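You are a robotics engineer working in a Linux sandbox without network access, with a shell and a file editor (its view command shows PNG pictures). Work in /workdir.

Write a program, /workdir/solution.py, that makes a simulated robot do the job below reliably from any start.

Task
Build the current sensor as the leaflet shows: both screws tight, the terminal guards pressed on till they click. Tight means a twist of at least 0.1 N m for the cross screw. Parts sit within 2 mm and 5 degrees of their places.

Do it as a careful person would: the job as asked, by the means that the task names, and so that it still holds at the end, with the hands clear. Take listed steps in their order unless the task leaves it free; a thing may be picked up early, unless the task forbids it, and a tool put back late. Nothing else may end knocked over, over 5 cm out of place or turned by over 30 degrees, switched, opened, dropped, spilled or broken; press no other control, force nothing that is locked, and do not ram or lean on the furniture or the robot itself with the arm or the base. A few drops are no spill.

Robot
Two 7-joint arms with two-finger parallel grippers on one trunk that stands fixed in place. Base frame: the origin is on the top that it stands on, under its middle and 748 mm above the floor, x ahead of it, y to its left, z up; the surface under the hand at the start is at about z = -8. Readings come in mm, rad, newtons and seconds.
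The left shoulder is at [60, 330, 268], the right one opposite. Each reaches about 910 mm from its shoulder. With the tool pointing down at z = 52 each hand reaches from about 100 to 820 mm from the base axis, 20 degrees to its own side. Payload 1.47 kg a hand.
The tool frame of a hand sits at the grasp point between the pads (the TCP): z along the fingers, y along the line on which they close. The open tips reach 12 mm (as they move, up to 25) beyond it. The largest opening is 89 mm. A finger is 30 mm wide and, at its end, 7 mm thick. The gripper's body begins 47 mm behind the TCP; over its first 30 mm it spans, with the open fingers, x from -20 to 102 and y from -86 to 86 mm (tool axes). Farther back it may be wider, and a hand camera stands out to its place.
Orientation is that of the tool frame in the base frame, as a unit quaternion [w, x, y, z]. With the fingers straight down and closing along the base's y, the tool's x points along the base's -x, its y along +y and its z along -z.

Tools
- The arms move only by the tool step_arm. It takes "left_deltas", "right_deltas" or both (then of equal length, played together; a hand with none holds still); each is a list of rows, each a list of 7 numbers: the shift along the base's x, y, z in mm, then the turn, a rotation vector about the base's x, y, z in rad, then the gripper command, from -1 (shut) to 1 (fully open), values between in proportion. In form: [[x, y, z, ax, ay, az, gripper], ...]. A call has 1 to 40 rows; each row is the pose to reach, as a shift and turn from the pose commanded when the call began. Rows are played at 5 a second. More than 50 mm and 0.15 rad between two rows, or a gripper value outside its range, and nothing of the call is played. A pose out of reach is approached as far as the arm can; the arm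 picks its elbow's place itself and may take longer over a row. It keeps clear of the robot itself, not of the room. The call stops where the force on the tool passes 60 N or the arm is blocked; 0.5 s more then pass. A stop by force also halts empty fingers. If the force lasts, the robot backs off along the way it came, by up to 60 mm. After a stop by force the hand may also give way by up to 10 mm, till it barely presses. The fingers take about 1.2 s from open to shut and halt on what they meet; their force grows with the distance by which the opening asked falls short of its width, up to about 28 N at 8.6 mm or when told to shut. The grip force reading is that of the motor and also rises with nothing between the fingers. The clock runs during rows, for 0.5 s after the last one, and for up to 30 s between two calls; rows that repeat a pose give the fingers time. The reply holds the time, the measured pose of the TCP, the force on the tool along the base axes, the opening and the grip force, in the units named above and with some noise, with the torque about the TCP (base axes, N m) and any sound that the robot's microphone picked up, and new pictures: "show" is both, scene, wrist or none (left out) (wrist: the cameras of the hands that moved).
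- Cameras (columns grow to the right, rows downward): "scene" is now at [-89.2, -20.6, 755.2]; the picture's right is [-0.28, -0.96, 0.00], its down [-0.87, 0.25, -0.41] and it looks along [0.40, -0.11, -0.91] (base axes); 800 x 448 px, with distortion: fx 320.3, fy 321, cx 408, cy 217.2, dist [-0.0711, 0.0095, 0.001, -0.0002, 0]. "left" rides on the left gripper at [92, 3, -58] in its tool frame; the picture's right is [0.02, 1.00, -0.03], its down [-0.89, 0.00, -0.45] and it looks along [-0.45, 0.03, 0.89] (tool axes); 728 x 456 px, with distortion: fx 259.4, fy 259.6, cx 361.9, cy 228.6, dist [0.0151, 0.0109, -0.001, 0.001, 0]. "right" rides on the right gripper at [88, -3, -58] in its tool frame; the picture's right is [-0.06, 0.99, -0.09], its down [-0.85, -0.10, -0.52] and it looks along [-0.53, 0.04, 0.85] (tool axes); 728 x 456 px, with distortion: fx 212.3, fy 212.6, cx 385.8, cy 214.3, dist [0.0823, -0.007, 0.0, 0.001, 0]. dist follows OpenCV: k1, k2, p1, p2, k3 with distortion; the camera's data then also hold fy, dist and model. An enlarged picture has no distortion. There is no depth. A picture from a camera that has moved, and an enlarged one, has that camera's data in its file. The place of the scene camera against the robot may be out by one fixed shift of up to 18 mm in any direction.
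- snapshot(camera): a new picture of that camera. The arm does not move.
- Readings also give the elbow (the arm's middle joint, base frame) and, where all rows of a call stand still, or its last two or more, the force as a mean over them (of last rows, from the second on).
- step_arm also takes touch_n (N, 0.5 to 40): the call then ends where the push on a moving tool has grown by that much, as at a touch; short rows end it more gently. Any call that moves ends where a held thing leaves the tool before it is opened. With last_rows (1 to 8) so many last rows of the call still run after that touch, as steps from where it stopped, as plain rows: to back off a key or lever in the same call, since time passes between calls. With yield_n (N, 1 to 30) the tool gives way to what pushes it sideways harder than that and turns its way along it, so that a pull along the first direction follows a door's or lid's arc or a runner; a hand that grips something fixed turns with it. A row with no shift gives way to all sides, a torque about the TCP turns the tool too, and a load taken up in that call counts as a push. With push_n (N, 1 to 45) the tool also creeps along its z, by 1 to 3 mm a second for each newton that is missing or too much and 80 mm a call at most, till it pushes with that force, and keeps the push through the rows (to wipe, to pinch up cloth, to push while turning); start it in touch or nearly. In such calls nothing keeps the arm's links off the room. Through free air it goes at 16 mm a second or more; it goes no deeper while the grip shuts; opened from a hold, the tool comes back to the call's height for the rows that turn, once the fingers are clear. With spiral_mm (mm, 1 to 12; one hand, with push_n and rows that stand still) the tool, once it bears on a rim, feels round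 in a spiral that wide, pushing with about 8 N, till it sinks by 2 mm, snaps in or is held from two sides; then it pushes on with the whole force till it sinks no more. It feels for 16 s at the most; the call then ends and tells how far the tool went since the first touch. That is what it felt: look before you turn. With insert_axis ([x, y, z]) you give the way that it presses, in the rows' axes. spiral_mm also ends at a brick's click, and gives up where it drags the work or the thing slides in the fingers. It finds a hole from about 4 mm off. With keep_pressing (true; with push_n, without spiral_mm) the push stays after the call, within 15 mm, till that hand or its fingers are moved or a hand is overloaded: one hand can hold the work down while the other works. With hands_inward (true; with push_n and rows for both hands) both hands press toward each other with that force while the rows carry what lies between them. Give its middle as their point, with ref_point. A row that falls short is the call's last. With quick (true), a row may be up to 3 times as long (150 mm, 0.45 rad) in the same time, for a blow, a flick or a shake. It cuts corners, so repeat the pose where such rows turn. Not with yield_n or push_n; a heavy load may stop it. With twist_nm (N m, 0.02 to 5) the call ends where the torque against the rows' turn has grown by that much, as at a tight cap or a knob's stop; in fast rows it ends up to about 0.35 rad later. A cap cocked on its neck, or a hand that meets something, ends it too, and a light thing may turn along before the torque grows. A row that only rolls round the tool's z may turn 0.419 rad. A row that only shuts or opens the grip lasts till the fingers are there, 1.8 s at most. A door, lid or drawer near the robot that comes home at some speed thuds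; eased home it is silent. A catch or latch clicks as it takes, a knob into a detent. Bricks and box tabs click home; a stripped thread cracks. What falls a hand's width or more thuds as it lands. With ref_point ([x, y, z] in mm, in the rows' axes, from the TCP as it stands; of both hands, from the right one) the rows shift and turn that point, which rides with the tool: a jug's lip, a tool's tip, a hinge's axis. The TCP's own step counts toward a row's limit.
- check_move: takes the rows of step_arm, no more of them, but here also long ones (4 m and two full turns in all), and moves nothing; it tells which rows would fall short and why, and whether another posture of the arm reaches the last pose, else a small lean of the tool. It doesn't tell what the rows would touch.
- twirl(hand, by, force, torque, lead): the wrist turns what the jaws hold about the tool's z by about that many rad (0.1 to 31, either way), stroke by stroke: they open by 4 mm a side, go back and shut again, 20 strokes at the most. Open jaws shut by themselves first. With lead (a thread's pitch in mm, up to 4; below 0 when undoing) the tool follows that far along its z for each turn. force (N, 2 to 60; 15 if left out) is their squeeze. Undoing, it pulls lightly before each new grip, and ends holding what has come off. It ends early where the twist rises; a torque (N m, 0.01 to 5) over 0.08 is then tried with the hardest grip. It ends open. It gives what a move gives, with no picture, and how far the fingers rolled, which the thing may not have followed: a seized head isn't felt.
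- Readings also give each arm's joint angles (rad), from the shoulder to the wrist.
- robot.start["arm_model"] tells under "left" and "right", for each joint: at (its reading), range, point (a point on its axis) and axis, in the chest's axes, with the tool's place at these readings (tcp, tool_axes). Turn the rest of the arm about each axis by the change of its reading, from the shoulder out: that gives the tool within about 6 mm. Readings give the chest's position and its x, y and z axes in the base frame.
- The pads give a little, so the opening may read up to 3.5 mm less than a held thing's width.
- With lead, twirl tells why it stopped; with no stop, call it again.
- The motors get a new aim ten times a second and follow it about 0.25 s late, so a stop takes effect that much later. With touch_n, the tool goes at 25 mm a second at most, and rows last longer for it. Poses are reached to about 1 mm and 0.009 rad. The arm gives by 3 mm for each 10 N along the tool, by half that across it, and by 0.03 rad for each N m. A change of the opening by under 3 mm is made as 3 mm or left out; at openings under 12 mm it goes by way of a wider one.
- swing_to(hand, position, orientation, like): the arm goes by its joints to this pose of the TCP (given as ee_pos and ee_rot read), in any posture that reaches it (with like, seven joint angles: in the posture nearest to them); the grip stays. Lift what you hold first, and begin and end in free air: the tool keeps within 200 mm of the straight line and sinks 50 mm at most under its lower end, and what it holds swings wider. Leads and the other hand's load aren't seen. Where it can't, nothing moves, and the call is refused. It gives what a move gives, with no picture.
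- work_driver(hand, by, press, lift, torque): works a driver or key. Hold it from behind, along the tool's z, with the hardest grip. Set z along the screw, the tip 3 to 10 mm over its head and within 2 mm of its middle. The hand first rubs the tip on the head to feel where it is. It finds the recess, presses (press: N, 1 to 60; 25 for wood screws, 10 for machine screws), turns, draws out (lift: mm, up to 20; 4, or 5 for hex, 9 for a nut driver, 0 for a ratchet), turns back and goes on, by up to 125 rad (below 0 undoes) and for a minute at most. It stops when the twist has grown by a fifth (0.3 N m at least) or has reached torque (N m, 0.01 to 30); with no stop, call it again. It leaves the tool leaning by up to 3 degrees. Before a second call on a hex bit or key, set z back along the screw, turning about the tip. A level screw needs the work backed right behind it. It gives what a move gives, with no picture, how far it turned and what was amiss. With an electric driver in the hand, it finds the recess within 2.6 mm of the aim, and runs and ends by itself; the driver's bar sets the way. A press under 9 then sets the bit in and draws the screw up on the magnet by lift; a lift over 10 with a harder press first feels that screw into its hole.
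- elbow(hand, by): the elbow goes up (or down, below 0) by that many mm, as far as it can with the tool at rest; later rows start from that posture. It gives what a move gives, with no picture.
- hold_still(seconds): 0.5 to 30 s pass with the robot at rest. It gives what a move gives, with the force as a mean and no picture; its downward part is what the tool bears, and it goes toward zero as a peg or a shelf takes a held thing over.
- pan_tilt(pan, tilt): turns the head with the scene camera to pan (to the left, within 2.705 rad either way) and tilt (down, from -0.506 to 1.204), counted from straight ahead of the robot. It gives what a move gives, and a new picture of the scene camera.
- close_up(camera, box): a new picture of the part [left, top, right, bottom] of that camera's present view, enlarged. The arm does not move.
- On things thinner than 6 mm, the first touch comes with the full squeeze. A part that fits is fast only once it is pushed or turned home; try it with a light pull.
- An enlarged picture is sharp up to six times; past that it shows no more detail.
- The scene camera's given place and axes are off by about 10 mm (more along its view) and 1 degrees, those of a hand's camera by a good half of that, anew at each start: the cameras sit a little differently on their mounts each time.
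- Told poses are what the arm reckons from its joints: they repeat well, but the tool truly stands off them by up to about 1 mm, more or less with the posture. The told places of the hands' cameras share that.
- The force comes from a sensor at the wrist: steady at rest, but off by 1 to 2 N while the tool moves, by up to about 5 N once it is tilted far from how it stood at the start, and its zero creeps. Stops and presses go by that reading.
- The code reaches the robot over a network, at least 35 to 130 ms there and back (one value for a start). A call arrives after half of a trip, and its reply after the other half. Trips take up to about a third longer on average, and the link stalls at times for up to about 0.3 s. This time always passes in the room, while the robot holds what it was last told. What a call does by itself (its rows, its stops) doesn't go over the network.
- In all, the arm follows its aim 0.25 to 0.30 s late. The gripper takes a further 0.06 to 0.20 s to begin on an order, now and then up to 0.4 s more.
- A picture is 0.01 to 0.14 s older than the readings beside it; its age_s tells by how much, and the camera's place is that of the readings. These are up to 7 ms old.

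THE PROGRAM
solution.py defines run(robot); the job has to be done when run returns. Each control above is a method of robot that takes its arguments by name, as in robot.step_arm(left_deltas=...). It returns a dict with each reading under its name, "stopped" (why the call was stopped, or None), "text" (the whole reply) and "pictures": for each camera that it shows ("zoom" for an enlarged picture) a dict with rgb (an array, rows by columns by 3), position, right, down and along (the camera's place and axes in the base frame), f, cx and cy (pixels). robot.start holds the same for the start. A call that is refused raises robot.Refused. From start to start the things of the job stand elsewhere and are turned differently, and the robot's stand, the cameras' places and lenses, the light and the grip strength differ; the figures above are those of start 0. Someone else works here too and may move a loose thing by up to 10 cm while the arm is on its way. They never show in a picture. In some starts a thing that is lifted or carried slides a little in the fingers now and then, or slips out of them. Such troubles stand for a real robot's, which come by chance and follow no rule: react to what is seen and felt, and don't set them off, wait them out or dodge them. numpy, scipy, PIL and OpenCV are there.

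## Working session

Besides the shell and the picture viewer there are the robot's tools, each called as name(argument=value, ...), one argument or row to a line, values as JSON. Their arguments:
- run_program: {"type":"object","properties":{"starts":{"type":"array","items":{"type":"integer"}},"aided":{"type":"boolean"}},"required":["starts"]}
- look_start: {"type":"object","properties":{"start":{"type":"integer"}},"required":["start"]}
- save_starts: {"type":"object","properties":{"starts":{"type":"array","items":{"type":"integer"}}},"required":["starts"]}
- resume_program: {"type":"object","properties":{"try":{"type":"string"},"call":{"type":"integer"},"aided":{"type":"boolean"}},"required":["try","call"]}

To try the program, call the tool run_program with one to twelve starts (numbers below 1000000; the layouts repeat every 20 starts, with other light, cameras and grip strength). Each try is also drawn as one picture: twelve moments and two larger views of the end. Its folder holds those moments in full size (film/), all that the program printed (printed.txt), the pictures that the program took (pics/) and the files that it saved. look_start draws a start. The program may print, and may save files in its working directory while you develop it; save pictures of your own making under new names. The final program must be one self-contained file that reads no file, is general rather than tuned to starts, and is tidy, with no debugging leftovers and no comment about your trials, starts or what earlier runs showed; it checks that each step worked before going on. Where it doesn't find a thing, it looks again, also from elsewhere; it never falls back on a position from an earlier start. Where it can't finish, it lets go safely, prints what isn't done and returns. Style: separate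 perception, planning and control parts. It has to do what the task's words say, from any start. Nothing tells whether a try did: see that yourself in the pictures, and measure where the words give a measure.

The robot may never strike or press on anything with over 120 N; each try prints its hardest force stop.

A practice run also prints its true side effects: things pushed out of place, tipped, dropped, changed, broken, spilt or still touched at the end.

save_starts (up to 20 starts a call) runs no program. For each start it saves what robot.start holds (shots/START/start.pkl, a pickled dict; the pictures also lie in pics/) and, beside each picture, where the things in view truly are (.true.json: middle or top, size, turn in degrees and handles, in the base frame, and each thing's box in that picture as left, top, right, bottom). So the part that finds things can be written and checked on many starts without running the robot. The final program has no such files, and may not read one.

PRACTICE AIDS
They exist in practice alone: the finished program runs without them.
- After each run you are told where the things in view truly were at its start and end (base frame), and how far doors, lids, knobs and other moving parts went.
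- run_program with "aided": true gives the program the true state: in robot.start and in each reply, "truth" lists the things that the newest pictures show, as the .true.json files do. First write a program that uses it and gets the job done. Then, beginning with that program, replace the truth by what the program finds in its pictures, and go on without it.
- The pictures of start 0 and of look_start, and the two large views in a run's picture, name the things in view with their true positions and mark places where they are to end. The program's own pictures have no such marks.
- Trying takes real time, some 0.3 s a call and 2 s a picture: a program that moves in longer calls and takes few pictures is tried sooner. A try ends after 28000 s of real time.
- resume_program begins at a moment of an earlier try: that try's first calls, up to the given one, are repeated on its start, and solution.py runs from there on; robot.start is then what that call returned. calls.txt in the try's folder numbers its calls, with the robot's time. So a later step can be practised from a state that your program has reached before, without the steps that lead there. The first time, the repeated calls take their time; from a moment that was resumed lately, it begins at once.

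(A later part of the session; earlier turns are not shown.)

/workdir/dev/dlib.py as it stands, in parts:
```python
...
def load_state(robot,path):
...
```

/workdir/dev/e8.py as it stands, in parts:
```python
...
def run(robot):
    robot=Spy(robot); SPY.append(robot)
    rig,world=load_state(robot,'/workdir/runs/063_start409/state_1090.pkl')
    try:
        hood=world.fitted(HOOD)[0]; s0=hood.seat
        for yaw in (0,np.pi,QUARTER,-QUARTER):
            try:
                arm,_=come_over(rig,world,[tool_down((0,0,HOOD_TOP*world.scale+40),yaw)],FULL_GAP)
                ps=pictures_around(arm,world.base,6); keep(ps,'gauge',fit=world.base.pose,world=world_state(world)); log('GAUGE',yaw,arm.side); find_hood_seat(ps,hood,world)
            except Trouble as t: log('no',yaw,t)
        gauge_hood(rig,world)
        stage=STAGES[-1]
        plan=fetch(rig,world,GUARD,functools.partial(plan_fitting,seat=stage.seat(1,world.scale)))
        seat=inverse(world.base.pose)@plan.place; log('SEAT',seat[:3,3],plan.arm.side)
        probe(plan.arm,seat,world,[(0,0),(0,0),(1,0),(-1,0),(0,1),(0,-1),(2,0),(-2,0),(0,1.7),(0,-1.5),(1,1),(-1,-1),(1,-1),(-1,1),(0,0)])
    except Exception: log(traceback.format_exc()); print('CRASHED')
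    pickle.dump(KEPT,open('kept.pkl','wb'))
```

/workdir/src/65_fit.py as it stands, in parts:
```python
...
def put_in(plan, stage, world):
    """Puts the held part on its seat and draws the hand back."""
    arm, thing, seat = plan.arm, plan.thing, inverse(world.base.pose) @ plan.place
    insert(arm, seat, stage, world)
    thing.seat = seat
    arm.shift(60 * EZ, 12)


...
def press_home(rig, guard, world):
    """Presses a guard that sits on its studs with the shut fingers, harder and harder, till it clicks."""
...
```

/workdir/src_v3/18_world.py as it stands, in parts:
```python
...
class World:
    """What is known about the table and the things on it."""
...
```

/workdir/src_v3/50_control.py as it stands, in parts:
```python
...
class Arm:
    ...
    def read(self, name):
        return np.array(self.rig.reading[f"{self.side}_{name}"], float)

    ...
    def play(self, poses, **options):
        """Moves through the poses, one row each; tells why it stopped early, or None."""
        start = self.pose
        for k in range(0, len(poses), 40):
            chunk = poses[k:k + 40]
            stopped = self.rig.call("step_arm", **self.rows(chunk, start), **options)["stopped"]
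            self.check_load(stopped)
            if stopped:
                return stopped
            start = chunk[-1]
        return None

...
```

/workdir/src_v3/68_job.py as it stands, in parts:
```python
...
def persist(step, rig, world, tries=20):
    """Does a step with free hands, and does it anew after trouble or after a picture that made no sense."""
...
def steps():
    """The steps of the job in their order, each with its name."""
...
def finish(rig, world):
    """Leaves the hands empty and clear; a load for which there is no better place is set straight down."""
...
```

View /workdir/runs/064_start409/film.png

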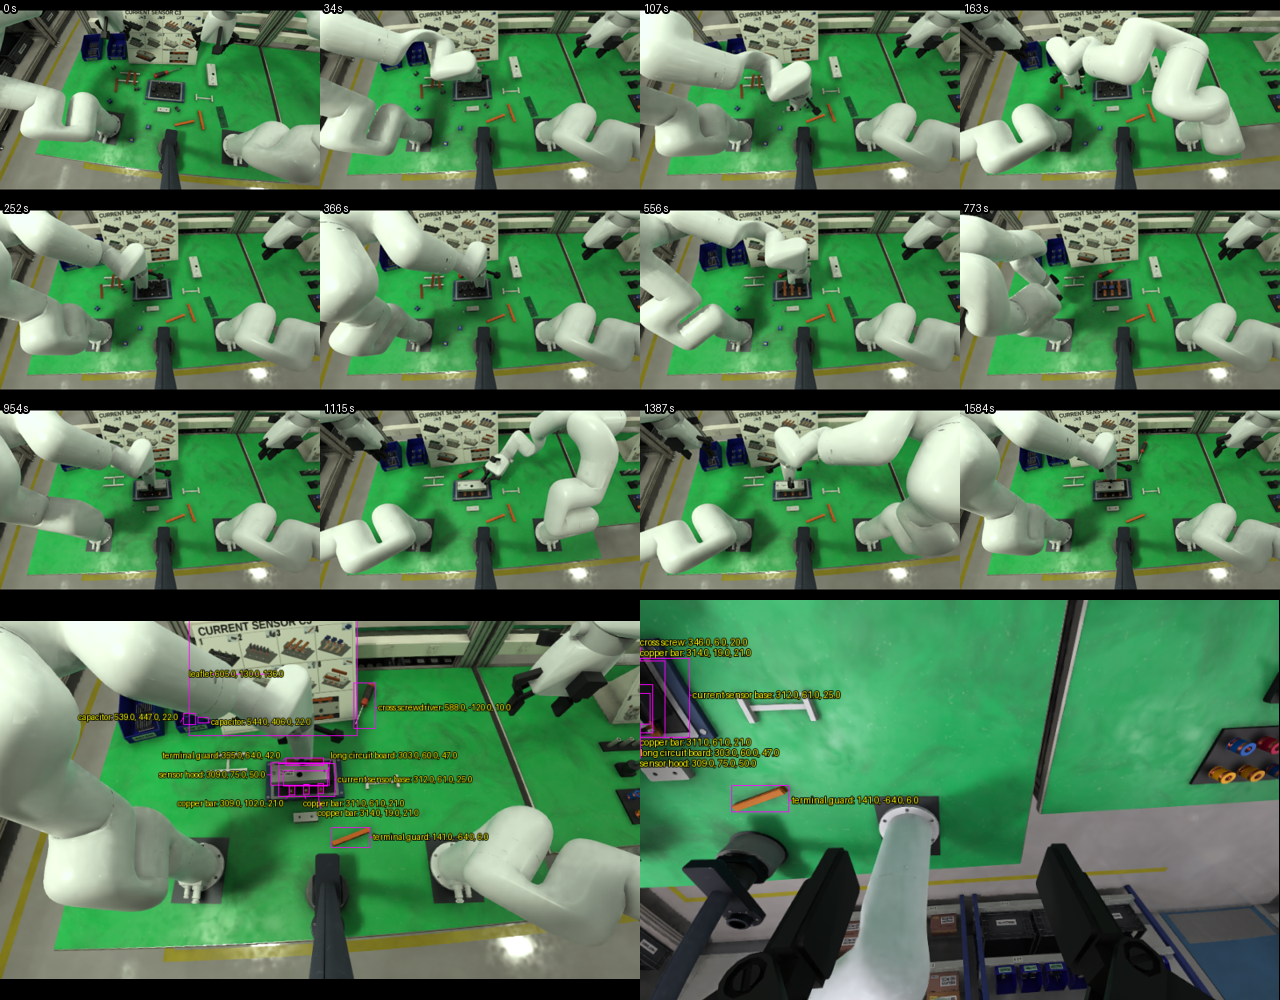

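```bash
cd /workdir && rm -rf runs/064_start409/pics runs/064_start409/kept && python3 - <<'E'
s=open('dev/e8.py').read()
s=s.replace("""    rig,world=load_state(robot,'/workdir/runs/063_start409/state_1090.pkl')
    try:
""","""    world=World(); rig=Rig(robot,world); globals()['underneath']=lambda *a:[]
    try:
        for name,step in steps():
            if name.split()[0] in ('finding','bar','hood'): persist(step,rig,world)
""").replace("(0,np.pi,QUARTER,-QUARTER)","(0,np.pi,QUARTER)")
s=s.replace("(-1,1),(0,0)])\n","(-1,1),(0,0)])\n        put_in(plan,stage,world); press_home(rig,plan.thing,world); finish(rig,world)\n")
open('dev/e8.py','w').write(s)
E
cp dev/e8.py solution.py
```

```text
(no output)
```

run_program(
  starts=[409,319,405,378],
)

```text
start 409: the program ran to its end; ended at 619 s after 604 calls; force stops 0; side effects: none; picture: runs/065_start409/film.png
truly, at the start (base frame, mm): steel core middle [298.0, 234.0, 10.0], turned -73.0 degrees; copper bar middle [308.0, 366.0, 1.0], turned -77.0 degrees; sensing block middle [198.0, 369.0, 6.0], turned 144.0 degrees; steel core middle [428.0, 419.0, 10.0], turned 142.0 degrees; copper bar middle [370.0, 304.0, 13.0], turned -88.0 degrees; sensing block middle [88.0, 122.0, 6.0], turned -179.0 degrees; steel core middle [213.0, -17.0, 10.0], turned 46.0 degrees; copper bar middle [366.0, 263.0, 13.0], turned -79.0 degrees; sensing block middle [9.0, 190.0, 6.0], turned -94.0 degrees; long circuit board middle [209.0, -265.0, 8.0], turned -165.0 degrees; sensor hood middle [469.0, -199.0, 10.0], turned 6.0 degrees; cross screw middle [220.0, 172.0, 3.0], turned 99.0 degrees; terminal guard middle [172.0, -151.0, 6.0], turned -165.0 degrees; terminal guard middle [141.0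, -64.0, 6.0], turned 111.0 degrees; capacitor middle [544.0, 406.0, 22.0], turned -80.0 degrees; capacitor middle [539.0, 447.0, 22.0], turned -83.0 degrees
truly, at the end (base frame, mm): steel core middle [298.0, 234.0, 10.0], turned -73.0 degrees; copper bar middle [313.0, 66.0, 21.0], turned -86.0 degrees; sensing block middle [198.0, 369.0, 6.0], turned 144.0 degrees; steel core middle [428.0, 419.0, 10.0], turned 142.0 degrees; copper bar middle [309.0, 107.0, 21.0], turned -86.0 degrees; sensing block middle [88.0, 122.0, 6.0], turned -179.0 degrees; steel core middle [213.0, -17.0, 10.0], turned 46.0 degrees; copper bar middle [316.0, 25.0, 21.0], turned -86.0 degrees; sensing block middle [9.0, 190.0, 6.0], turned -94.0 degrees; long circuit board middle [209.0, -265.0, 8.0], turned -165.0 degrees; sensor hood middle [312.0, 66.0, 35.0], turned -85.0 degrees; cross screw middle [220.0, 172.0, 3.0], turned 99.0 degrees; terminal guard middle [407.0, 71.0, 5.0], turned 110.0 degrees; cross screw middle [181.0, 104.0, 3.0], turned -153.0 degrees; terminal guard middle [141.0, -64.0, 6.0], turned 111.0 degrees; current sensor base middle [313.0, 66.0, 25.0], turned -85.0 degrees
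CRASHED

start 319: the program ran to its end; ended at 547 s after 570 calls; force stops 0; side effects: none; picture: runs/065_start319/film.png
truly, at the start (base frame, mm): steel core middle [266.0, 199.0, 6.0], turned 157.0 degrees; copper bar middle [382.0, 280.0, -4.0], turned -105.0 degrees; sensing block middle [255.0, 353.0, 1.0], turned 71.0 degrees; steel core middle [122.0, -9.0, 6.0], turned -48.0 degrees; copper bar middle [340.0, 108.0, -4.0], turned -84.0 degrees; sensing block middle [144.0, 225.0, 1.0], turned -2.0 degrees; steel core middle [243.0, 249.0, 6.0], turned -29.0 degrees; copper bar middle [390.0, 177.0, 8.0], turned -96.0 degrees; sensing block middle [203.0, 34.0, 1.0], turned -135.0 degrees; long circuit board middle [301.0, -282.0, 9.0], turned -111.0 degrees; sensor hood middle [415.0, -310.0, 5.0], turned -67.0 degrees; cross screw middle [182.0, -278.0, -2.0], turned 45.0 degrees; terminal guard middle [132.0, -132.0, 1.0], turned 154.0 degrees; cross screw middle [427.0, 85.0, -2.0], turned 68.0 degrees; terminal guard middle [618.0, -274.0, 1.0], turned -93.0 degrees; capacitor middle [533.0, 336.0, 16.0], turned -85.0 degrees
truly, at the end (base frame, mm): steel core middle [266.0, 199.0, 6.0], turned 157.0 degrees; copper bar middle [339.0, 2.0, 17.0], turned -83.0 degrees; sensing block middle [255.0, 353.0, 1.0], turned 71.0 degrees; steel core middle [122.0, -9.0, 6.0], turned -48.0 degrees; copper bar middle [344.0, -40.0, 17.0], turned -83.0 degrees; sensing block middle [144.0, 225.0, 1.0], turned -2.0 degrees; steel core middle [243.0, 249.0, 6.0], turned -29.0 degrees; copper bar middle [349.0, -83.0, 17.0], turned 97.0 degrees; sensing block middle [203.0, 34.0, 1.0], turned -135.0 degrees; long circuit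 board middle [301.0, -282.0, 9.0], turned -111.0 degrees; sensor hood middle [343.0, -40.0, 32.0], turned -83.0 degrees; cross screw middle [182.0, -278.0, -2.0], turned 45.0 degrees; terminal guard middle [386.0, -35.0, 26.0], turned -83.0 degrees; cross screw middle [427.0, 85.0, -2.0], turned 68.0 degrees; terminal guard middle [618.0, -274.0, 1.0], turned -93.0 degrees; capacitor middle [531.0, 377.0, 16.0], turned -88.0 degrees

start 405: the program ran to its end; ended at 526 s after 516 calls; force stops 0; side effects: none; picture: runs/065_start405/film.png
truly, at the start (base frame, mm): steel core middle [256.0, 194.0, 6.0], turned -11.0 degrees; copper bar middle [420.0, 322.0, -4.0], turned -86.0 degrees; sensing block middle [204.0, 252.0, 2.0], turned -116.0 degrees; steel core middle [216.0, 47.0, 6.0], turned 77.0 degrees; copper bar middle [404.0, 238.0, 8.0], turned -82.0 degrees; sensing block middle [189.0, 119.0, 2.0], turned 143.0 degrees; steel core middle [403.0, 139.0, 6.0], turned -71.0 degrees; copper bar middle [370.0, 187.0, 8.0], turned -91.0 degrees; sensing block middle [141.0, -18.0, 2.0], turned -17.0 degrees; long circuit board middle [72.0, -199.0, 4.0], turned 99.0 degrees; sensor hood middle [479.0, -203.0, 6.0], turned 89.0 degrees; cross screw middle [264.0, 121.0, -1.0], turned -133.0 degrees; terminal guard middle [168.0, -177.0, 1.0], turned 112.0 degrees; cross screw middle [309.0, 136.0, -1.0], turned -110.0 degrees; terminal guard middle [249.0, -299.0, 1.0], turned -16.0 degrees; leaflet middle [640.0, -5.0, 137.0], turned -85.0 degrees
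truly, at the end (base frame, mm): steel core middle [256.0, 194.0, 6.0], turned -11.0 degrees; copper bar middle [342.0, 47.0, 17.0], turned -84.0 degrees; sensing block middle [204.0, 252.0, 2.0], turned -116.0 degrees; steel core middle [216.0, 47.0, 6.0], turned 77.0 degrees; copper bar middle [352.0, -42.0, 17.0], turned 96.0 degrees; sensing block middle [189.0, 119.0, 2.0], turned 143.0 degrees; steel core middle [403.0, 139.0, 6.0], turned -71.0 degrees; copper bar middle [347.0, 2.0, 17.0], turned -84.0 degrees; sensing block middle [141.0, -18.0, 2.0], turned -17.0 degrees; long circuit board middle [72.0, -199.0, 4.0], turned 99.0 degrees; sensor hood middle [348.0, 3.0, 32.0], turned -84.0 degrees; cross screw middle [264.0, 121.0, -1.0], turned -133.0 degrees; terminal guard middle [451.0, 9.0, 1.0], turned -75.0 degrees; cross screw middle [309.0, 136.0, -1.0], turned -110.0 degrees; terminal guard middle [249.0, -299.0, 1.0], turned -16.0 degrees; current sensor base middle [347.0, 2.0, 22.0], turned -84.0 degrees
CRASHED

start 378: the program ran to its end; ended at 523 s after 535 calls; force stops 0; side effects: none; picture: runs/065_start378/film.png
truly, at the start (base frame, mm): steel core middle [239.0, 363.0, 3.0], turned 176.0 degrees; copper bar middle [355.0, 295.0, -7.0], turned -51.0 degrees; sensing block middle [238.0, -96.0, -1.0], turned -106.0 degrees; steel core middle [163.0, 232.0, 3.0], turned 125.0 degrees; copper bar middle [400.0, 256.0, 5.0], turned -97.0 degrees; sensing block middle [258.0, 162.0, -1.0], turned 31.0 degrees; steel core middle [467.0, -62.0, 3.0], turned 106.0 degrees; copper bar middle [444.0, 183.0, 5.0], turned -66.0 degrees; sensing block middle [78.0, 181.0, -1.0], turned -132.0 degrees; long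 circuit board middle [367.0, -172.0, 10.0], turned 39.0 degrees; sensor hood middle [77.0, -172.0, 3.0], turned -76.0 degrees; terminal guard middle [184.0, -45.0, -2.0], turned -90.0 degrees; terminal guard middle [215.0, -338.0, -2.0], turned -52.0 degrees; cross screwdriver middle [494.0, -12.0, 6.0], turned -84.0 degrees; current sensor base middle [362.0, -2.0, 19.0], turned -83.0 degrees; leaflet middle [643.0, 4.0, 122.0], turned -88.0 degrees
truly, at the end (base frame, mm): steel core middle [239.0, 363.0, 3.0], turned 176.0 degrees; copper bar middle [358.0, 40.0, 14.0], turned 97.0 degrees; sensing block middle [238.0, -96.0, -1.0], turned -106.0 degrees; steel core middle [163.0, 232.0, 3.0], turned 125.0 degrees; copper bar middle [368.0, -47.0, 14.0], turned -83.0 degrees; sensing block middle [258.0, 162.0, -1.0], turned 31.0 degrees; steel core middle [467.0, -62.0, 3.0], turned 106.0 degrees; copper bar middle [363.0, -3.0, 14.0], turned -83.0 degrees; sensing block middle [78.0, 181.0, -1.0], turned -132.0 degrees; long circuit board middle [367.0, -172.0, 10.0], turned 39.0 degrees; sensor hood middle [362.0, -4.0, 29.0], turned -83.0 degrees; cross screw middle [148.0, 183.0, -4.0], turned 111.0 degrees; terminal guard middle [406.0, 2.0, 23.0], turned 97.0 degrees; cross screw middle [96.0, 111.0, -5.0], turned 119.0 degrees; terminal guard middle [215.0, -338.0, -2.0], turned -52.0 degrees; capacitor middle [573.0, 360.0, 13.0], turned -60.0 degrees
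```

```bash
cd /workdir; rm -rf runs/065_*/pics; for s in 409 319 405 378; do echo "== $s"; grep -E "GAUGE|hood seat|^no |SEAT|PROBE|Trouble|Error|guard height" runs/065_start$s/log.txt | sed -E 's/ +/ /g; s/\[ /[/g' | cut -c1-150; done
```

```text
== 409
GAUGE 0 left
hood seat 0.7 0.79 [0.56 0.48 16.14] -3
GAUGE 3.141592653589793 right
hood seat 0.64 0.81 [0.42 0.5 16.14] -1
GAUGE 1.5707963267948966 left
hood seat 0.54 0.78 [0.52 0.35 16.14] -1
hood seat 0.75 0.9 [0.55 0.46 16.14] -3
SEAT [0. 40.75 20.73] left
PROBE (0, 0) crept [0.02 -0.25 -0.11] -8.3 pushed [0.02 -0.25 -0.11] -8.3 seen [-0.13 -0.4 -0.26] roll [3. -1. 2.]
PROBE (0, 0) crept [-0. -0.35 -0.73] -8.6 pushed [-0. -0.35 -0.73] -8.6 seen [-0.09 0.21 -0.68] roll [3. -7. -0.]
PROBE (1, 0) crept [0.75 0.59 1.76] -6.6 pushed [0.6 0.54 1.46] -6.9 seen [0.35 0.58 1.51] roll [-0. 2. 1.]
PROBE (-1, 0) crept [-0.72 0.23 -0.45] -8.7 pushed [-0.72 0.23 -0.45] -8.7 seen [-0.68 0.5 -0.53] roll [0. -2. -0.]
PROBE (0, 1) crept [-0.06 0.63 1.12] -7.2 pushed [0.25 0.81 1.12] -7.2 seen [0.6 1.07 0.8 ] roll [-1. 3. -0.]
PROBE (0, -1) crept [-0.33 -1.13 1.32] -6.8 pushed [0.27 -0.51 -0.69] -8.8 seen [0.14 -1.01 -0.7 ] roll [1. -3. 1.]
PROBE (2, 0) crept [2.11 0.31 1.32] -6.7 pushed [2.8 0.16 1.22] -6.8 seen [2.47 0.36 1.38] roll [-0. -1. 0.]
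PROBE (-2, 0) crept [-2.19 -0.09 1.38] -6.7 pushed [-1.26 0.36 -0.82] -8.9 seen [-1.01 0.49 -1. ] roll [1. -2. 0.]
PROBE (0, 1.7) crept [0.33 2.94 1.39] -6.5 pushed [0.87 2.1 1.29] -6.6 seen [-0.36 2.38 1.4 ] roll [0. 0. -1.]
PROBE (0, -1.5) crept [-0.33 -1.16 0.75] -7.1 pushed [0.01 -0.78 -1.05] -8.9 seen [-0.13 -0.91 -1.06] roll [1. -4. -1.]
PROBE (1, 1) crept [1.48 0.74 1.12] -6.5 pushed [0.38 1.38 1.02] -6.6 seen [0.54 1.34 0.88] roll [-0. -3. 0.]
PROBE (-1, -1) crept [-0.57 -0.15 -0.98] -8.7 pushed [-0.57 -0.15 -0.98] -8.7 seen [-0.51 -0.01 -0.97] roll [0. -4. 0.]
PROBE (1, -1) crept [1.56 -0.94 1.49] -6.4 pushed [1.69 -1.21 1.29] -6.6 seen [2.01 -1.54 1.11] roll [-1. 2. -0.]
PROBE (-1, 1) crept [-0.68 1.27 -1.01] -8.9 pushed [-0.68 1.27 -1.01] -8.9 seen [-0.56 1.3 -1.17] roll [1. 0. 0.]
PROBE (0, 0) crept [0.08 0.11 0.89] -6.9 pushed [0.93 -0.56 1.19] -6.6 seen [-0.02 -0.51 1.11] roll [0. 0. 0.]
guard height False -1.7444267018237127
<run_path>.Trouble: the terminal guard does not sit in its place
== 319
GAUGE 0 left
hood seat 0.68 0.83 [0.07 0.4 16.81] 0
GAUGE 3.141592653589793 right
hood seat 0.68 0.8 [-0.38 0.4 16.81] 2
GAUGE 1.5707963267948966 right
hood seat 0.59 0.81 [-0.33 0.37 16.81] -4
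hood seat 0.69 0.82 [-0.44 0.44 16.81] 1
SEAT [0. 42.43 21.58] left
PROBE (0, 0) crept [0.25 0.44 0.11] -8.2 pushed [0.25 0.44 0.11] -8.2 seen [-0.02 -0.31 -0.01] roll [-2. 1. 2.]
PROBE (0, 0) crept [0.07 -0.1 0.44] -7.9 pushed [0.07 -0.1 0.44] -7.9 seen [0.09 -0.32 0.5 ] roll [-2. 1. 1.]
PROBE (1, 0) crept [1.97 -0. 0.6 ] -7.8 pushed [1.97 -0. 0.6 ] -7.8 seen [2.18 0.2 0.44] roll [-1. 2. -1.]
PROBE (-1, 0) crept [-0.65 0.8 0.55] -7.8 pushed [-0.65 0.8 0.55] -7.8 seen [-0.21 1.03 0.55] roll [-2. 2. -0.]
PROBE (0, 1) crept [-0.02 0.98 1.62] -6.8 pushed [0.74 1.51 1.12] -7.3 seen [-0.38 0.82 1.06] roll [-1. -2. 2.]
PROBE (0, -1) crept [0.25 -0.58 0.5 ] -8.0 pushed [0.25 -0.58 0.5 ] -8.0 seen [0.31 -0.71 0.59] roll [-1. -0. 1.]
PROBE (2, 0) crept [1.99 0.3 1.72] -6.7 pushed [2.74 0.72 1.72] -6.7 seen [2.15 0.25 1.85] roll [-1. -0. -0.]
PROBE (-2, 0) crept [-1.14 -0.24 0.84] -7.7 pushed [-2.56 -0.38 0.74] -7.8 seen [-2.51 -0.22 0.67] roll [-0. 2. 2.]
PROBE (0, 1.7) crept [0.54 1.54 1.75] -6.7 pushed [1.62 2.13 1.55] -6.9 seen [0.96 1.78 1.77] roll [-1. -1. -1.]
PROBE (0, -1.5) crept [0.46 -1.33 1.31] -6.9 pushed [1.15 -0.52 0.62] -7.6 seen [1.11 -0.45 0.71] roll [-0. -3. 1.]
PROBE (1, 1) crept [1.24 1.27 1.7 ] -6.6 pushed [1.8 1.36 1.3 ] -7.0 seen [1.52 1.41 1.55] roll [0. -1. -2.]
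PROBE (-1, -1) crept [-0.35 -0.56 0.49] -8.0 pushed [-0.35 -0.56 0.49] -8.0 seen [-0.22 -0.42 0.52] roll [-0. -2. 1.]
PROBE (1, -1) crept [2.33 -0.43 1.76] -6.5 pushed [1.02 -0.03 0.66] -7.6 seen [0.93 0.04 0.76] roll [1. -4. -2.]
PROBE (-1, 1) crept [-0.29 0.87 0.66] -7.7 pushed [-0.32 1.85 0.76] -7.6 seen [-1.49 1.91 0.72] roll [0. -4. -1.]
PROBE (0, 0) crept [0.01 -0.12 1.07] -7.3 pushed [0.74 0.52 1.17] -7.2 seen [0.85 0.27 1.07] roll [-0. 0. -1.]
guard height True 0.5325970934494322
== 405
GAUGE 0 left
hood seat 0.69 0.89 [-0.07 0.56 17.29] -1
GAUGE 3.141592653589793 right
hood seat 0.57 0.75 [-0.77 0.53 17.29] 0
GAUGE 1.5707963267948966 right
hood seat 0.6 0.77 [-0.23 0.81 17.29] 0
hood seat 0.67 0.89 [-0.05 0.51 17.29] -1
SEAT [0. 43.66 22.21] left
PROBE (0, 0) crept [0.52 0.19 -0.93] -8.2 pushed [0.52 0.19 -0.93] -8.2 seen [0.3 -0.04 -0.86] roll [1. -1. -1.]
PROBE (0, 0) crept [0.39 0.7 -0.99] -8.3 pushed [0.39 0.7 -0.99] -8.3 seen [0.39 0.43 -0.94] roll [0. -1. -0.]
PROBE (1, 0) crept [1.3 0.33 0.94] -6.4 pushed [1.01 0.47 0.44] -6.9 seen [1.08 0.52 0.73] roll [0. -3. 3.]
PROBE (-1, 0) crept [-0.58 -0.26 -0.84] -8.3 pushed [-0.58 -0.26 -0.84] -8.3 seen [-0.58 -0.11 -0.85] roll [-0. 0. -3.]
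PROBE (0, 1) crept [0.55 1.23 1.42] -6.0 pushed [0.5 1.18 1.02] -6.4 seen [0.53 1.34 1.33] roll [-0. -2. -1.]
PROBE (0, -1) crept [-0.14 -0.43 -0.78] -8.2 pushed [-0.14 -0.43 -0.78] -8.2 seen [-0.27 -0.45 -0.62] roll [0. -6. -0.]
PROBE (2, 0) crept [2.3 0.45 1.5 ] -6.3 pushed [3.5 1.32 1.4 ] -6.4 seen [3.91 1.16 1.24] roll [-0. -2. -1.]
PROBE (-2, 0) crept [-1.02 -0. 0.9 ] -6.7 pushed [-0.9 0.19 0.8 ] -6.8 seen [-0.97 0.2 0.82] roll [1. -3. -1.]
PROBE (0, 1.7) crept [-0.08 1.57 1.37] -6.3 pushed [-0.08 1.57 1.37] -6.3 seen [0.14 1.46 1.5 ] roll [-0. -0. -0.]
PROBE (0, -1.5) crept [0.79 -0.33 -0.6 ] -8.3 pushed [0.79 -0.33 -0.6 ] -8.3 seen [0.78 -0.02 -0.65] roll [1. -6. 2.]
PROBE (1, 1) crept [0.76 1.47 1.66] -5.9 pushed [0.81 1.41 1.36] -6.2 seen [0.96 1.53 1.41] roll [0. -3. -2.]
PROBE (-1, -1) crept [-0.06 -1.12 0.91] -6.6 pushed [-0.53 -1.31 -0.99] -8.5 seen [-1.21 -0.39 -0.67] roll [1. -4. 2.]
PROBE (1, -1) crept [0.8 -0.65 -0.39] -8.0 pushed [0.8 -0.65 -0.39] -8.0 seen [0.51 -0.8 -0.3 ] roll [0. -2. -0.]
PROBE (-1, 1) crept [-0.97 1.74 1.78] -6.1 pushed [-0.32 0.72 1.58] -6.3 seen [-0.7 0.8 1.77] roll [0. -3. 1.]
PROBE (0, 0) crept [-0.01 0.32 -0.54] -8.4 pushed [-0.01 0.32 -0.54] -8.4 seen [0.04 0.42 -0.43] roll [-0. 1. 0.]
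guard height False -2.1479458528887037
<run_path>.Trouble: the terminal guard does not sit in its place
== 378
GAUGE 0 left
hood seat 0.65 0.67 [1.01 0.4 17.12] 0
GAUGE 3.141592653589793 right
hood seat 0.67 0.81 [0.6 0.42 17.12] 1
GAUGE 1.5707963267948966 right
hood seat 0.58 0.74 [0.79 0.59 17.12] 2
hood seat 0.66 0.88 [0.94 0.38 17.12] 1
SEAT [0. 43.23 21.99] left
PROBE (0, 0) crept [0.58 0.32 0.26] -8.0 pushed [0.58 0.32 0.26] -8.0 seen [0.78 0.65 0.22] roll [2. -1. -2.]
PROBE (0, 0) crept [-0.21 0.22 -0.12] -8.3 pushed [-0.21 0.22 -0.12] -8.3 seen [-0.31 0.28 0.01] roll [2. -1. -1.]
PROBE (1, 0) crept [0.58 0.11 0.68] -7.6 pushed [0.69 0.2 0.18] -8.1 seen [0.89 0.45 0.12] roll [2. -2. -0.]
PROBE (-1, 0) crept [-0.68 0.33 0.9 ] -7.4 pushed [-0.87 0.45 0.9 ] -7.4 seen [-0.9 0.58 0.96] roll [1. -1. -1.]
PROBE (0, 1) crept [-0.13 1.81 1.49] -6.9 pushed [0.18 1.87 1.49] -6.9 seen [0.29 2.09 1.47] roll [0. -1. 0.]
PROBE (0, -1) crept [0.34 -0.68 0.01] -8.5 pushed [0.34 -0.68 0.01] -8.5 seen [0.54 -0.72 -0.04] roll [0. -1. -0.]
PROBE (2, 0) crept [1.77 0.58 1.9 ] -6.7 pushed [1.73 0.19 1.9 ] -6.7 seen [1.93 0.15 1.82] roll [0. -0. -0.]
PROBE (-2, 0) crept [-1.87 0.65 1.86] -6.7 pushed [-1.35 0.79 1.86] -6.7 seen [-0.97 0.89 1.6 ] roll [-0. -0. 0.]
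PROBE (0, 1.7) crept [0.16 1.97 1.8 ] -6.5 pushed [0.18 2.16 1.9 ] -6.4 seen [0.06 1.98 1.85] roll [0. -1. 0.]
PROBE (0, -1.5) crept [-0.26 -1.07 0.15] -8.2 pushed [-0.26 -1.07 0.15] -8.2 seen [-0.1 -0.83 0.07] roll [0. -1. -0.]
PROBE (1, 1) crept [0.49 0.87 0.87] -7.3 pushed [0.81 1.04 0.97] -7.2 seen [0.72 1.05 1.02] roll [-0. -1. 0.]
PROBE (-1, -1) crept [-0.83 -0.29 0.09] -8.3 pushed [-0.83 -0.29 0.09] -8.3 seen [-0.64 -0.54 -0.06] roll [0. 0. -1.]
PROBE (1, -1) crept [0.65 -0.69 0.19] -8.3 pushed [0.65 -0.69 0.19] -8.3 seen [0.83 -0.49 -0.06] roll [0. 3. 0.]
PROBE (-1, 1) crept [-0.96 1.73 1.31] -7.0 pushed [-0.4 2.26 1.41] -6.9 seen [-0.51 1.99 1.38] roll [0. 2. -1.]
PROBE (0, 0) crept [0.51 -0.22 -0.24] -8.4 pushed [0.51 -0.22 -0.24] -8.4 seen [0.49 -0.29 -0.16] roll [-0. -4. -0.]
guard height True 1.5691611065511708
```

```bash
cd /workdir && for s in 409 405 319 378; do echo "== $s"; n=$(grep -n PROBE runs/065_start$s/log.txt | tail -1 | cut -d: -f1); tail -n +$n runs/065_start$s/log.txt | grep -vE "close_up|check_move|1x\[[ 0.-]{22,}[-0-9. ]{4,6}\] ->" | sed -E 's/ +/ /g; s/\[ /[/g; s/step_arm //; s/_deltas//; s/\. / /g' | awk '/^crept/{p=1} p' | head -14 | cut -c1-170; done; cat dev/show.py
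```

```text
== 409
crept [-0.64 0.84 -1.98]
held 0.84 [-0.14 0.58 -0.06] [-0 -2 1.] at [-1.5 -0.21 33.73]
 #594 t607.6 left=2x[0 0 0 0 0 0 -0.64] -> [358.7, 66.3, 65.8] F[1.1, 0.2, 0.8] M[0.03, -0.06, 0.0] g16.3 
 #595 t609.1 left=2x[0 0 0 0 0 0 -1.] -> [357.8, 66.6, 65.3] F[-0.3, 0.1, -0.3] M[-0.02, -0.04, 0.02] g0.0 
 #596 t610.9 left=6x[0 0 60 0 0 0 -1.] -> [357.8, 66.9, 125.7] F[-0.2, 0.1, -0.5] M[-0.02, -0.02, 0.01] g0.0 [1.26 -0.11 -0.55 2.46 -0.04 0.76 -0.76] 
 #598 t612.5 left=3x[1 3 -25 0.03 -0.01 0.01 -1 ] -> [359.2, 69.9, 100.4] F[0.1, 0.1, -0.4] M[-0.02, 0.03, 0.01] g0.0 
base 0.74 [-0.21 -0.09 0.12] 1
 #601 t615.2 left=1x[0 -0 -25 0 -0 -0 -1.] touch_n=3.0 -> [358.8, 69.6, 74.9] F[0.0, -0.2, -0.2] M[0.03, 0.01, 0.01] g0.0 
 #602 t616.2 left=1x[0 0 -8 -0 -0 -0 -1.] touch_n=3.0 -> [358.8, 69.9, 66.9] F[-0.4, -0.2, -0.7] M[0.03, -0.04, 0.02] g0.0 
 #603 t617.4 left=1x[0 -0 -9 -0 -0 -0 -1.] touch_n=3.0 -> [359.2, 69.7, 58.8] F[-0.4, 0.2, -0.3] M[-0.03, -0.05, 0.02] g0.0 
guard height False -1.7444267018237127
guard pressed -1.7444267018237127 [-0.4 0.2 -0.3]
 #604 t619.1 left=5x[0 0 50 0 0 0 -1.] -> [358.7, 69.7, 108.4] F[-0.3, -0.1, -0.5] M[0.02, -0.03, 0.02] g0.0 
Traceback (most recent call last):
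== 405
crept [-0.84 0.09 -1.72]
held 0.88 [0.06 0.13 0.06] [-0 -1 1.] at [-0.44 0.09 34.84]
 #506 t514.9 left=2x[0 0 0 0 0 0 -0.62] -> [393.1, 8.1, 62.9] F[-0.1, 0.2, 0.1] M[-0.06, -0.02, 0.0] g16.8 
 #507 t516.3 left=2x[0 0 0 0 0 0 -1.] -> [393.1, 8.1, 62.8] F[0.0, 0.1, 0.1] M[-0.04, -0.01, 0.0] g0.0 
 #508 t518.2 left=6x[0 0 60 0 0 0 -1.] -> [392.8, 8.5, 123.6] F[-0.1, 0.3, -0.2] M[-0.05, -0.01, -0.02] g0.0 [0.38 0.12 0.39 2.24 -0.04 0.78 -0.67] 
 #510 t519.8 left=3x[1 -1 -26 0.02 -0 -0 -1 ] -> [393.7, 7.1, 96.9] F[-0.3, 0.3, -0.1] M[-0.05, -0.04, -0.01] g0.0 
base 0.8 [-0.24 0.3 0.08] 0
 #513 t522.7 left=1x[-0 1 -26 -0.01 0 -0 -1 ] touch_n=3.0 -> [393.8, 8.4, 71.1] F[-0.4, 0.0, 0.0] M[0.0, -0.07, 0.0] g0.0 
 #514 t523.7 left=1x[-0 -0 -8 0 0 -0 -1.] touch_n=3.0 -> [393.7, 8.3, 63.0] F[0.1, 0.1, 0.1] M[-0.02, 0.01, 0.0] g0.0 
 #515 t524.7 left=1x[-0 -0 -8 0 0 -0 -1.] touch_n=3.0 -> [392.8, 8.0, 55.4] F[-0.2, 0.1, -0.1] M[-0.02, -0.03, -0.02] g0.0 
guard height False -2.1479458528887037
guard pressed -2.1479458528887037 [-0.2 0.1 -0.1]
 #516 t526.4 left=5x[0 0 50 0 0 0 -1.] -> [393.8, 8.0, 105.5] F[0.2, -0.1, 0.0] M[0.01, 0.04, -0.01] g0.0 
Traceback (most recent call last):
== 319
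crept [-0.29 0.38 -1.47]
held 0.84 [0.01 0.39 0.11] [0 2 -1.] at [0.16 0.07 33.99]
 #555 t522.4 left=2x[0 0 0 0 0 0 -0.62] -> [384.9, -35.3, 61.2] F[0.5, 0.5, -0.3] M[-0.07, 0.05, -0.02] g16.5 
 #556 t523.8 left=2x[0 0 0 0 0 0 -1.] -> [384.8, -35.3, 61.1] F[0.5, 0.5, -0.3] M[-0.07, 0.06, -0.02] g0.0 
 #557 t525.4 left=5x[0 0 60 0 0 0 -1.] -> [384.4, -34.5, 121.2] F[0.6, 0.2, -0.3] M[-0.03, 0.08, -0.02] g0.0 
 #558 t526.3 left=1x[0 0 25 0 0 0 -1.] -> [384.9, -35.0, 146.5] F[0.4, 0.5, -0.5] M[-0.08, 0.05, -0.02] g0.0 
 #559 t528.7 swing_to hand=left position=[310 410 320.] like=[0.92 -1.13 -0.65 2.35 -0.6 1.79 0.46] -> [309.7, 410.3, 319.9] F[0.5, 0.2, -0.3] M[-0.03, 0.07, -0.02] g0.0 
 #560 t530.9 right=2x[0 0 0 0 0 0 -1.] -> [310.0, -410.3, 319.9] F[-0.4, 0.3, 0.5] M[-0.05, -0.06, 0.01] g0.0 
 #562 t537.1 right=27x[77 376 -223 -0 0 1.69 -1 ] -> [386.8, -33.7, 97.3] F[-0.6, 0.2, 0.5] M[-0.04, -0.09, 0.0] g0.0 [1.86 0.26 -1.13 2.31 0.34 0.75 -1.21] 
base 0.7 [0.06 -0.63 0.21] -1
 #565 t539.7 right=1x[1 -1 -27 0 0 0 -1.] touch_n=3.0 -> [387.8, -35.1, 69.7] F[-0.3, 0.4, 0.5] M[-0.07, -0.05, 0.01] g0.0 
 #566 t540.6 right=1x[-0 0 -7 0 0 0 -1.] touch_n=3.0 -> [387.6, -35.0, 62.6] F[-0.1, 0.1, 0.5] M[-0.03, -0.02, 0.01] g0.0 
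 #567 t542.0 right=1x[-0 -0 -9 0 0 0 -1.] touch_n=3.0 -> [387.9, -34.6, 57.2] F[-0.4, 0.2, 0.7] M[-0.04, -0.06, 0.01] g0.0 heard: snap | stopped in row 1 (right hand): TO
guard height True 0.5325970934494322
== 378
crept [0.73 1.08 -1.07]
held 0.87 [-0.12 -0.16 -0.22] [0 -2 -1.] at [-0.11 -0.18 34.13]
 #522 t505.8 left=2x[0 0 0 0 0 0 -0.62] -> [405.3, 0.9, 58.2] F[0.0, -0.5, -0.8] M[0.05, 0.0, 0.01] g16.8 
 #523 t507.2 left=2x[0 0 0 0 0 0 -1.] -> [405.3, 0.9, 58.2] F[-0.3, -0.6, -0.9] M[0.07, -0.04, 0.01] g0.0 
 #524 t509.0 left=6x[0 0 60 0 0 0 -1.] -> [405.8, 1.7, 118.1] F[-0.3, -0.6, -0.7] M[0.08, -0.04, 0.01] g0.0 [0.69 0.17 0.07 2.16 0.01 0.81 -0.7 ] 
 #526 t510.5 left=3x[1 1 -25 0.01 -0.02 -0 -1 ] -> [406.7, 2.2, 93.1] F[-0.3, -0.6, -0.3] M[0.07, -0.05, 0.02] g0.0 
base 0.7 [-1.9 -1.31 0.13] -2
 #529 t513.2 left=1x[-2 -1 -26 -0 0 -0 -1.] touch_n=3.0 -> [404.3, 0.9, 67.8] F[-0.3, -0.7, -0.8] M[0.09, -0.04, 0.01] g0.0 
 #530 t514.2 left=1x[0 1 -8 -0 0 -0 -1.] touch_n=3.0 -> [405.4, 2.8, 59.4] F[-0.5, -0.7, -0.4] M[0.09, -0.08, 0.02] g0.0 
 #531 t515.3 left=1x[-1 -1 -9 -0 0 -0 -1.] touch_n=3.0 -> [404.7, 1.4, 55.1] F[-0.7, -1.1, 0.2] M[0.09, -0.03, 0.01] g0.0 stopped in row 1 (left hand): TOUCH
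guard height True 1.5691611065511708
 #532 t518.3 left=12x[0 0 0 0 0 0 -1.] push_n=14 -> [405.0, 0.5, 53.7] F[-4.8, 3.2, 15.2] M[0.18, 0.06, 0.0] g0.0 [0.69 0.3 0.07 2.21 -0.04 0.62 -0.67] heard: snap heard=
guard pressed snap 0.16916110655117222 [-4.8 3.2 15.2]
 #533 t519.9 left=5x[0 0 50 0 0 0 -1.] -> [403.9, 1.9, 95.5] F[-0.4, -0.6, -0.6] M[0.08, -0.07, 0.01] g0.0 
# show.py RUN label [indices] | show.py RUN:call RUN:call ... : overlays of kept pictures
exec(open('/workdir/dev/olib.py').read())
def get(name):
    run=glob.glob(f'/workdir/runs/{name}*')[0]; D=pickle.load(open(f'{run}/kept.pkl','rb')); st=sorted(glob.glob(f'{run}/state_*'))
    scale=float(os.environ.get('S',0)) or pickle.load(open(st[0],'rb'))['scale']
    return [dict(d,scale=scale) for d in D]
if ':' in sys.argv[1]:
    D=[]
    for a in sys.argv[1:]:
        name,calls=a.split(':'); A=get(name)
        for c in calls.split(','):
            lab=c.rstrip('0123456789'); n=int(c[len(lab):]); D.append(min((d for d in A if d['label'].startswith(lab)),key=lambda d:abs(d['n']-n)))
            if D[-1]['label']=='tip': D[-1:]=[d for d in A if d['n']==D[-1]['n']]
else:
    D=[d for d in get(sys.argv[1]) if d['label'] in sys.argv[2].split(',')]
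    if len(sys.argv)<4: print([d['n'] for d in D]); sys.exit()
    D=[D[int(i)] for i in sys.argv[3].split(',')]
ims=[]
for d in D:
    p=unpack(d); scale=d['scale']; sh=next((k.shape for k in KINDS if k.name==d.get('kind')),base_shape()).scaled(scale)
    im=draw(p,[(sh,d['fit'])]+[(globals()[n+'_shape']().scaled(scale),T) for n,T in d.get('more',[])] if 'fit' in d and not os.environ.get('RAW') else [],2 if p.size[0]<1000 else 1,float(os.environ.get('G',0.8))); cv2.putText(im,f"{d['label']} #{d['n']}",(8,30),0,1,(0,255,255),2); ims.append(im)
n=len(ims); cols=1 if n==1 else 2 if n<=4 else 3; mont(ims,cols,{1:1000,2:640,3:500}[cols])
```

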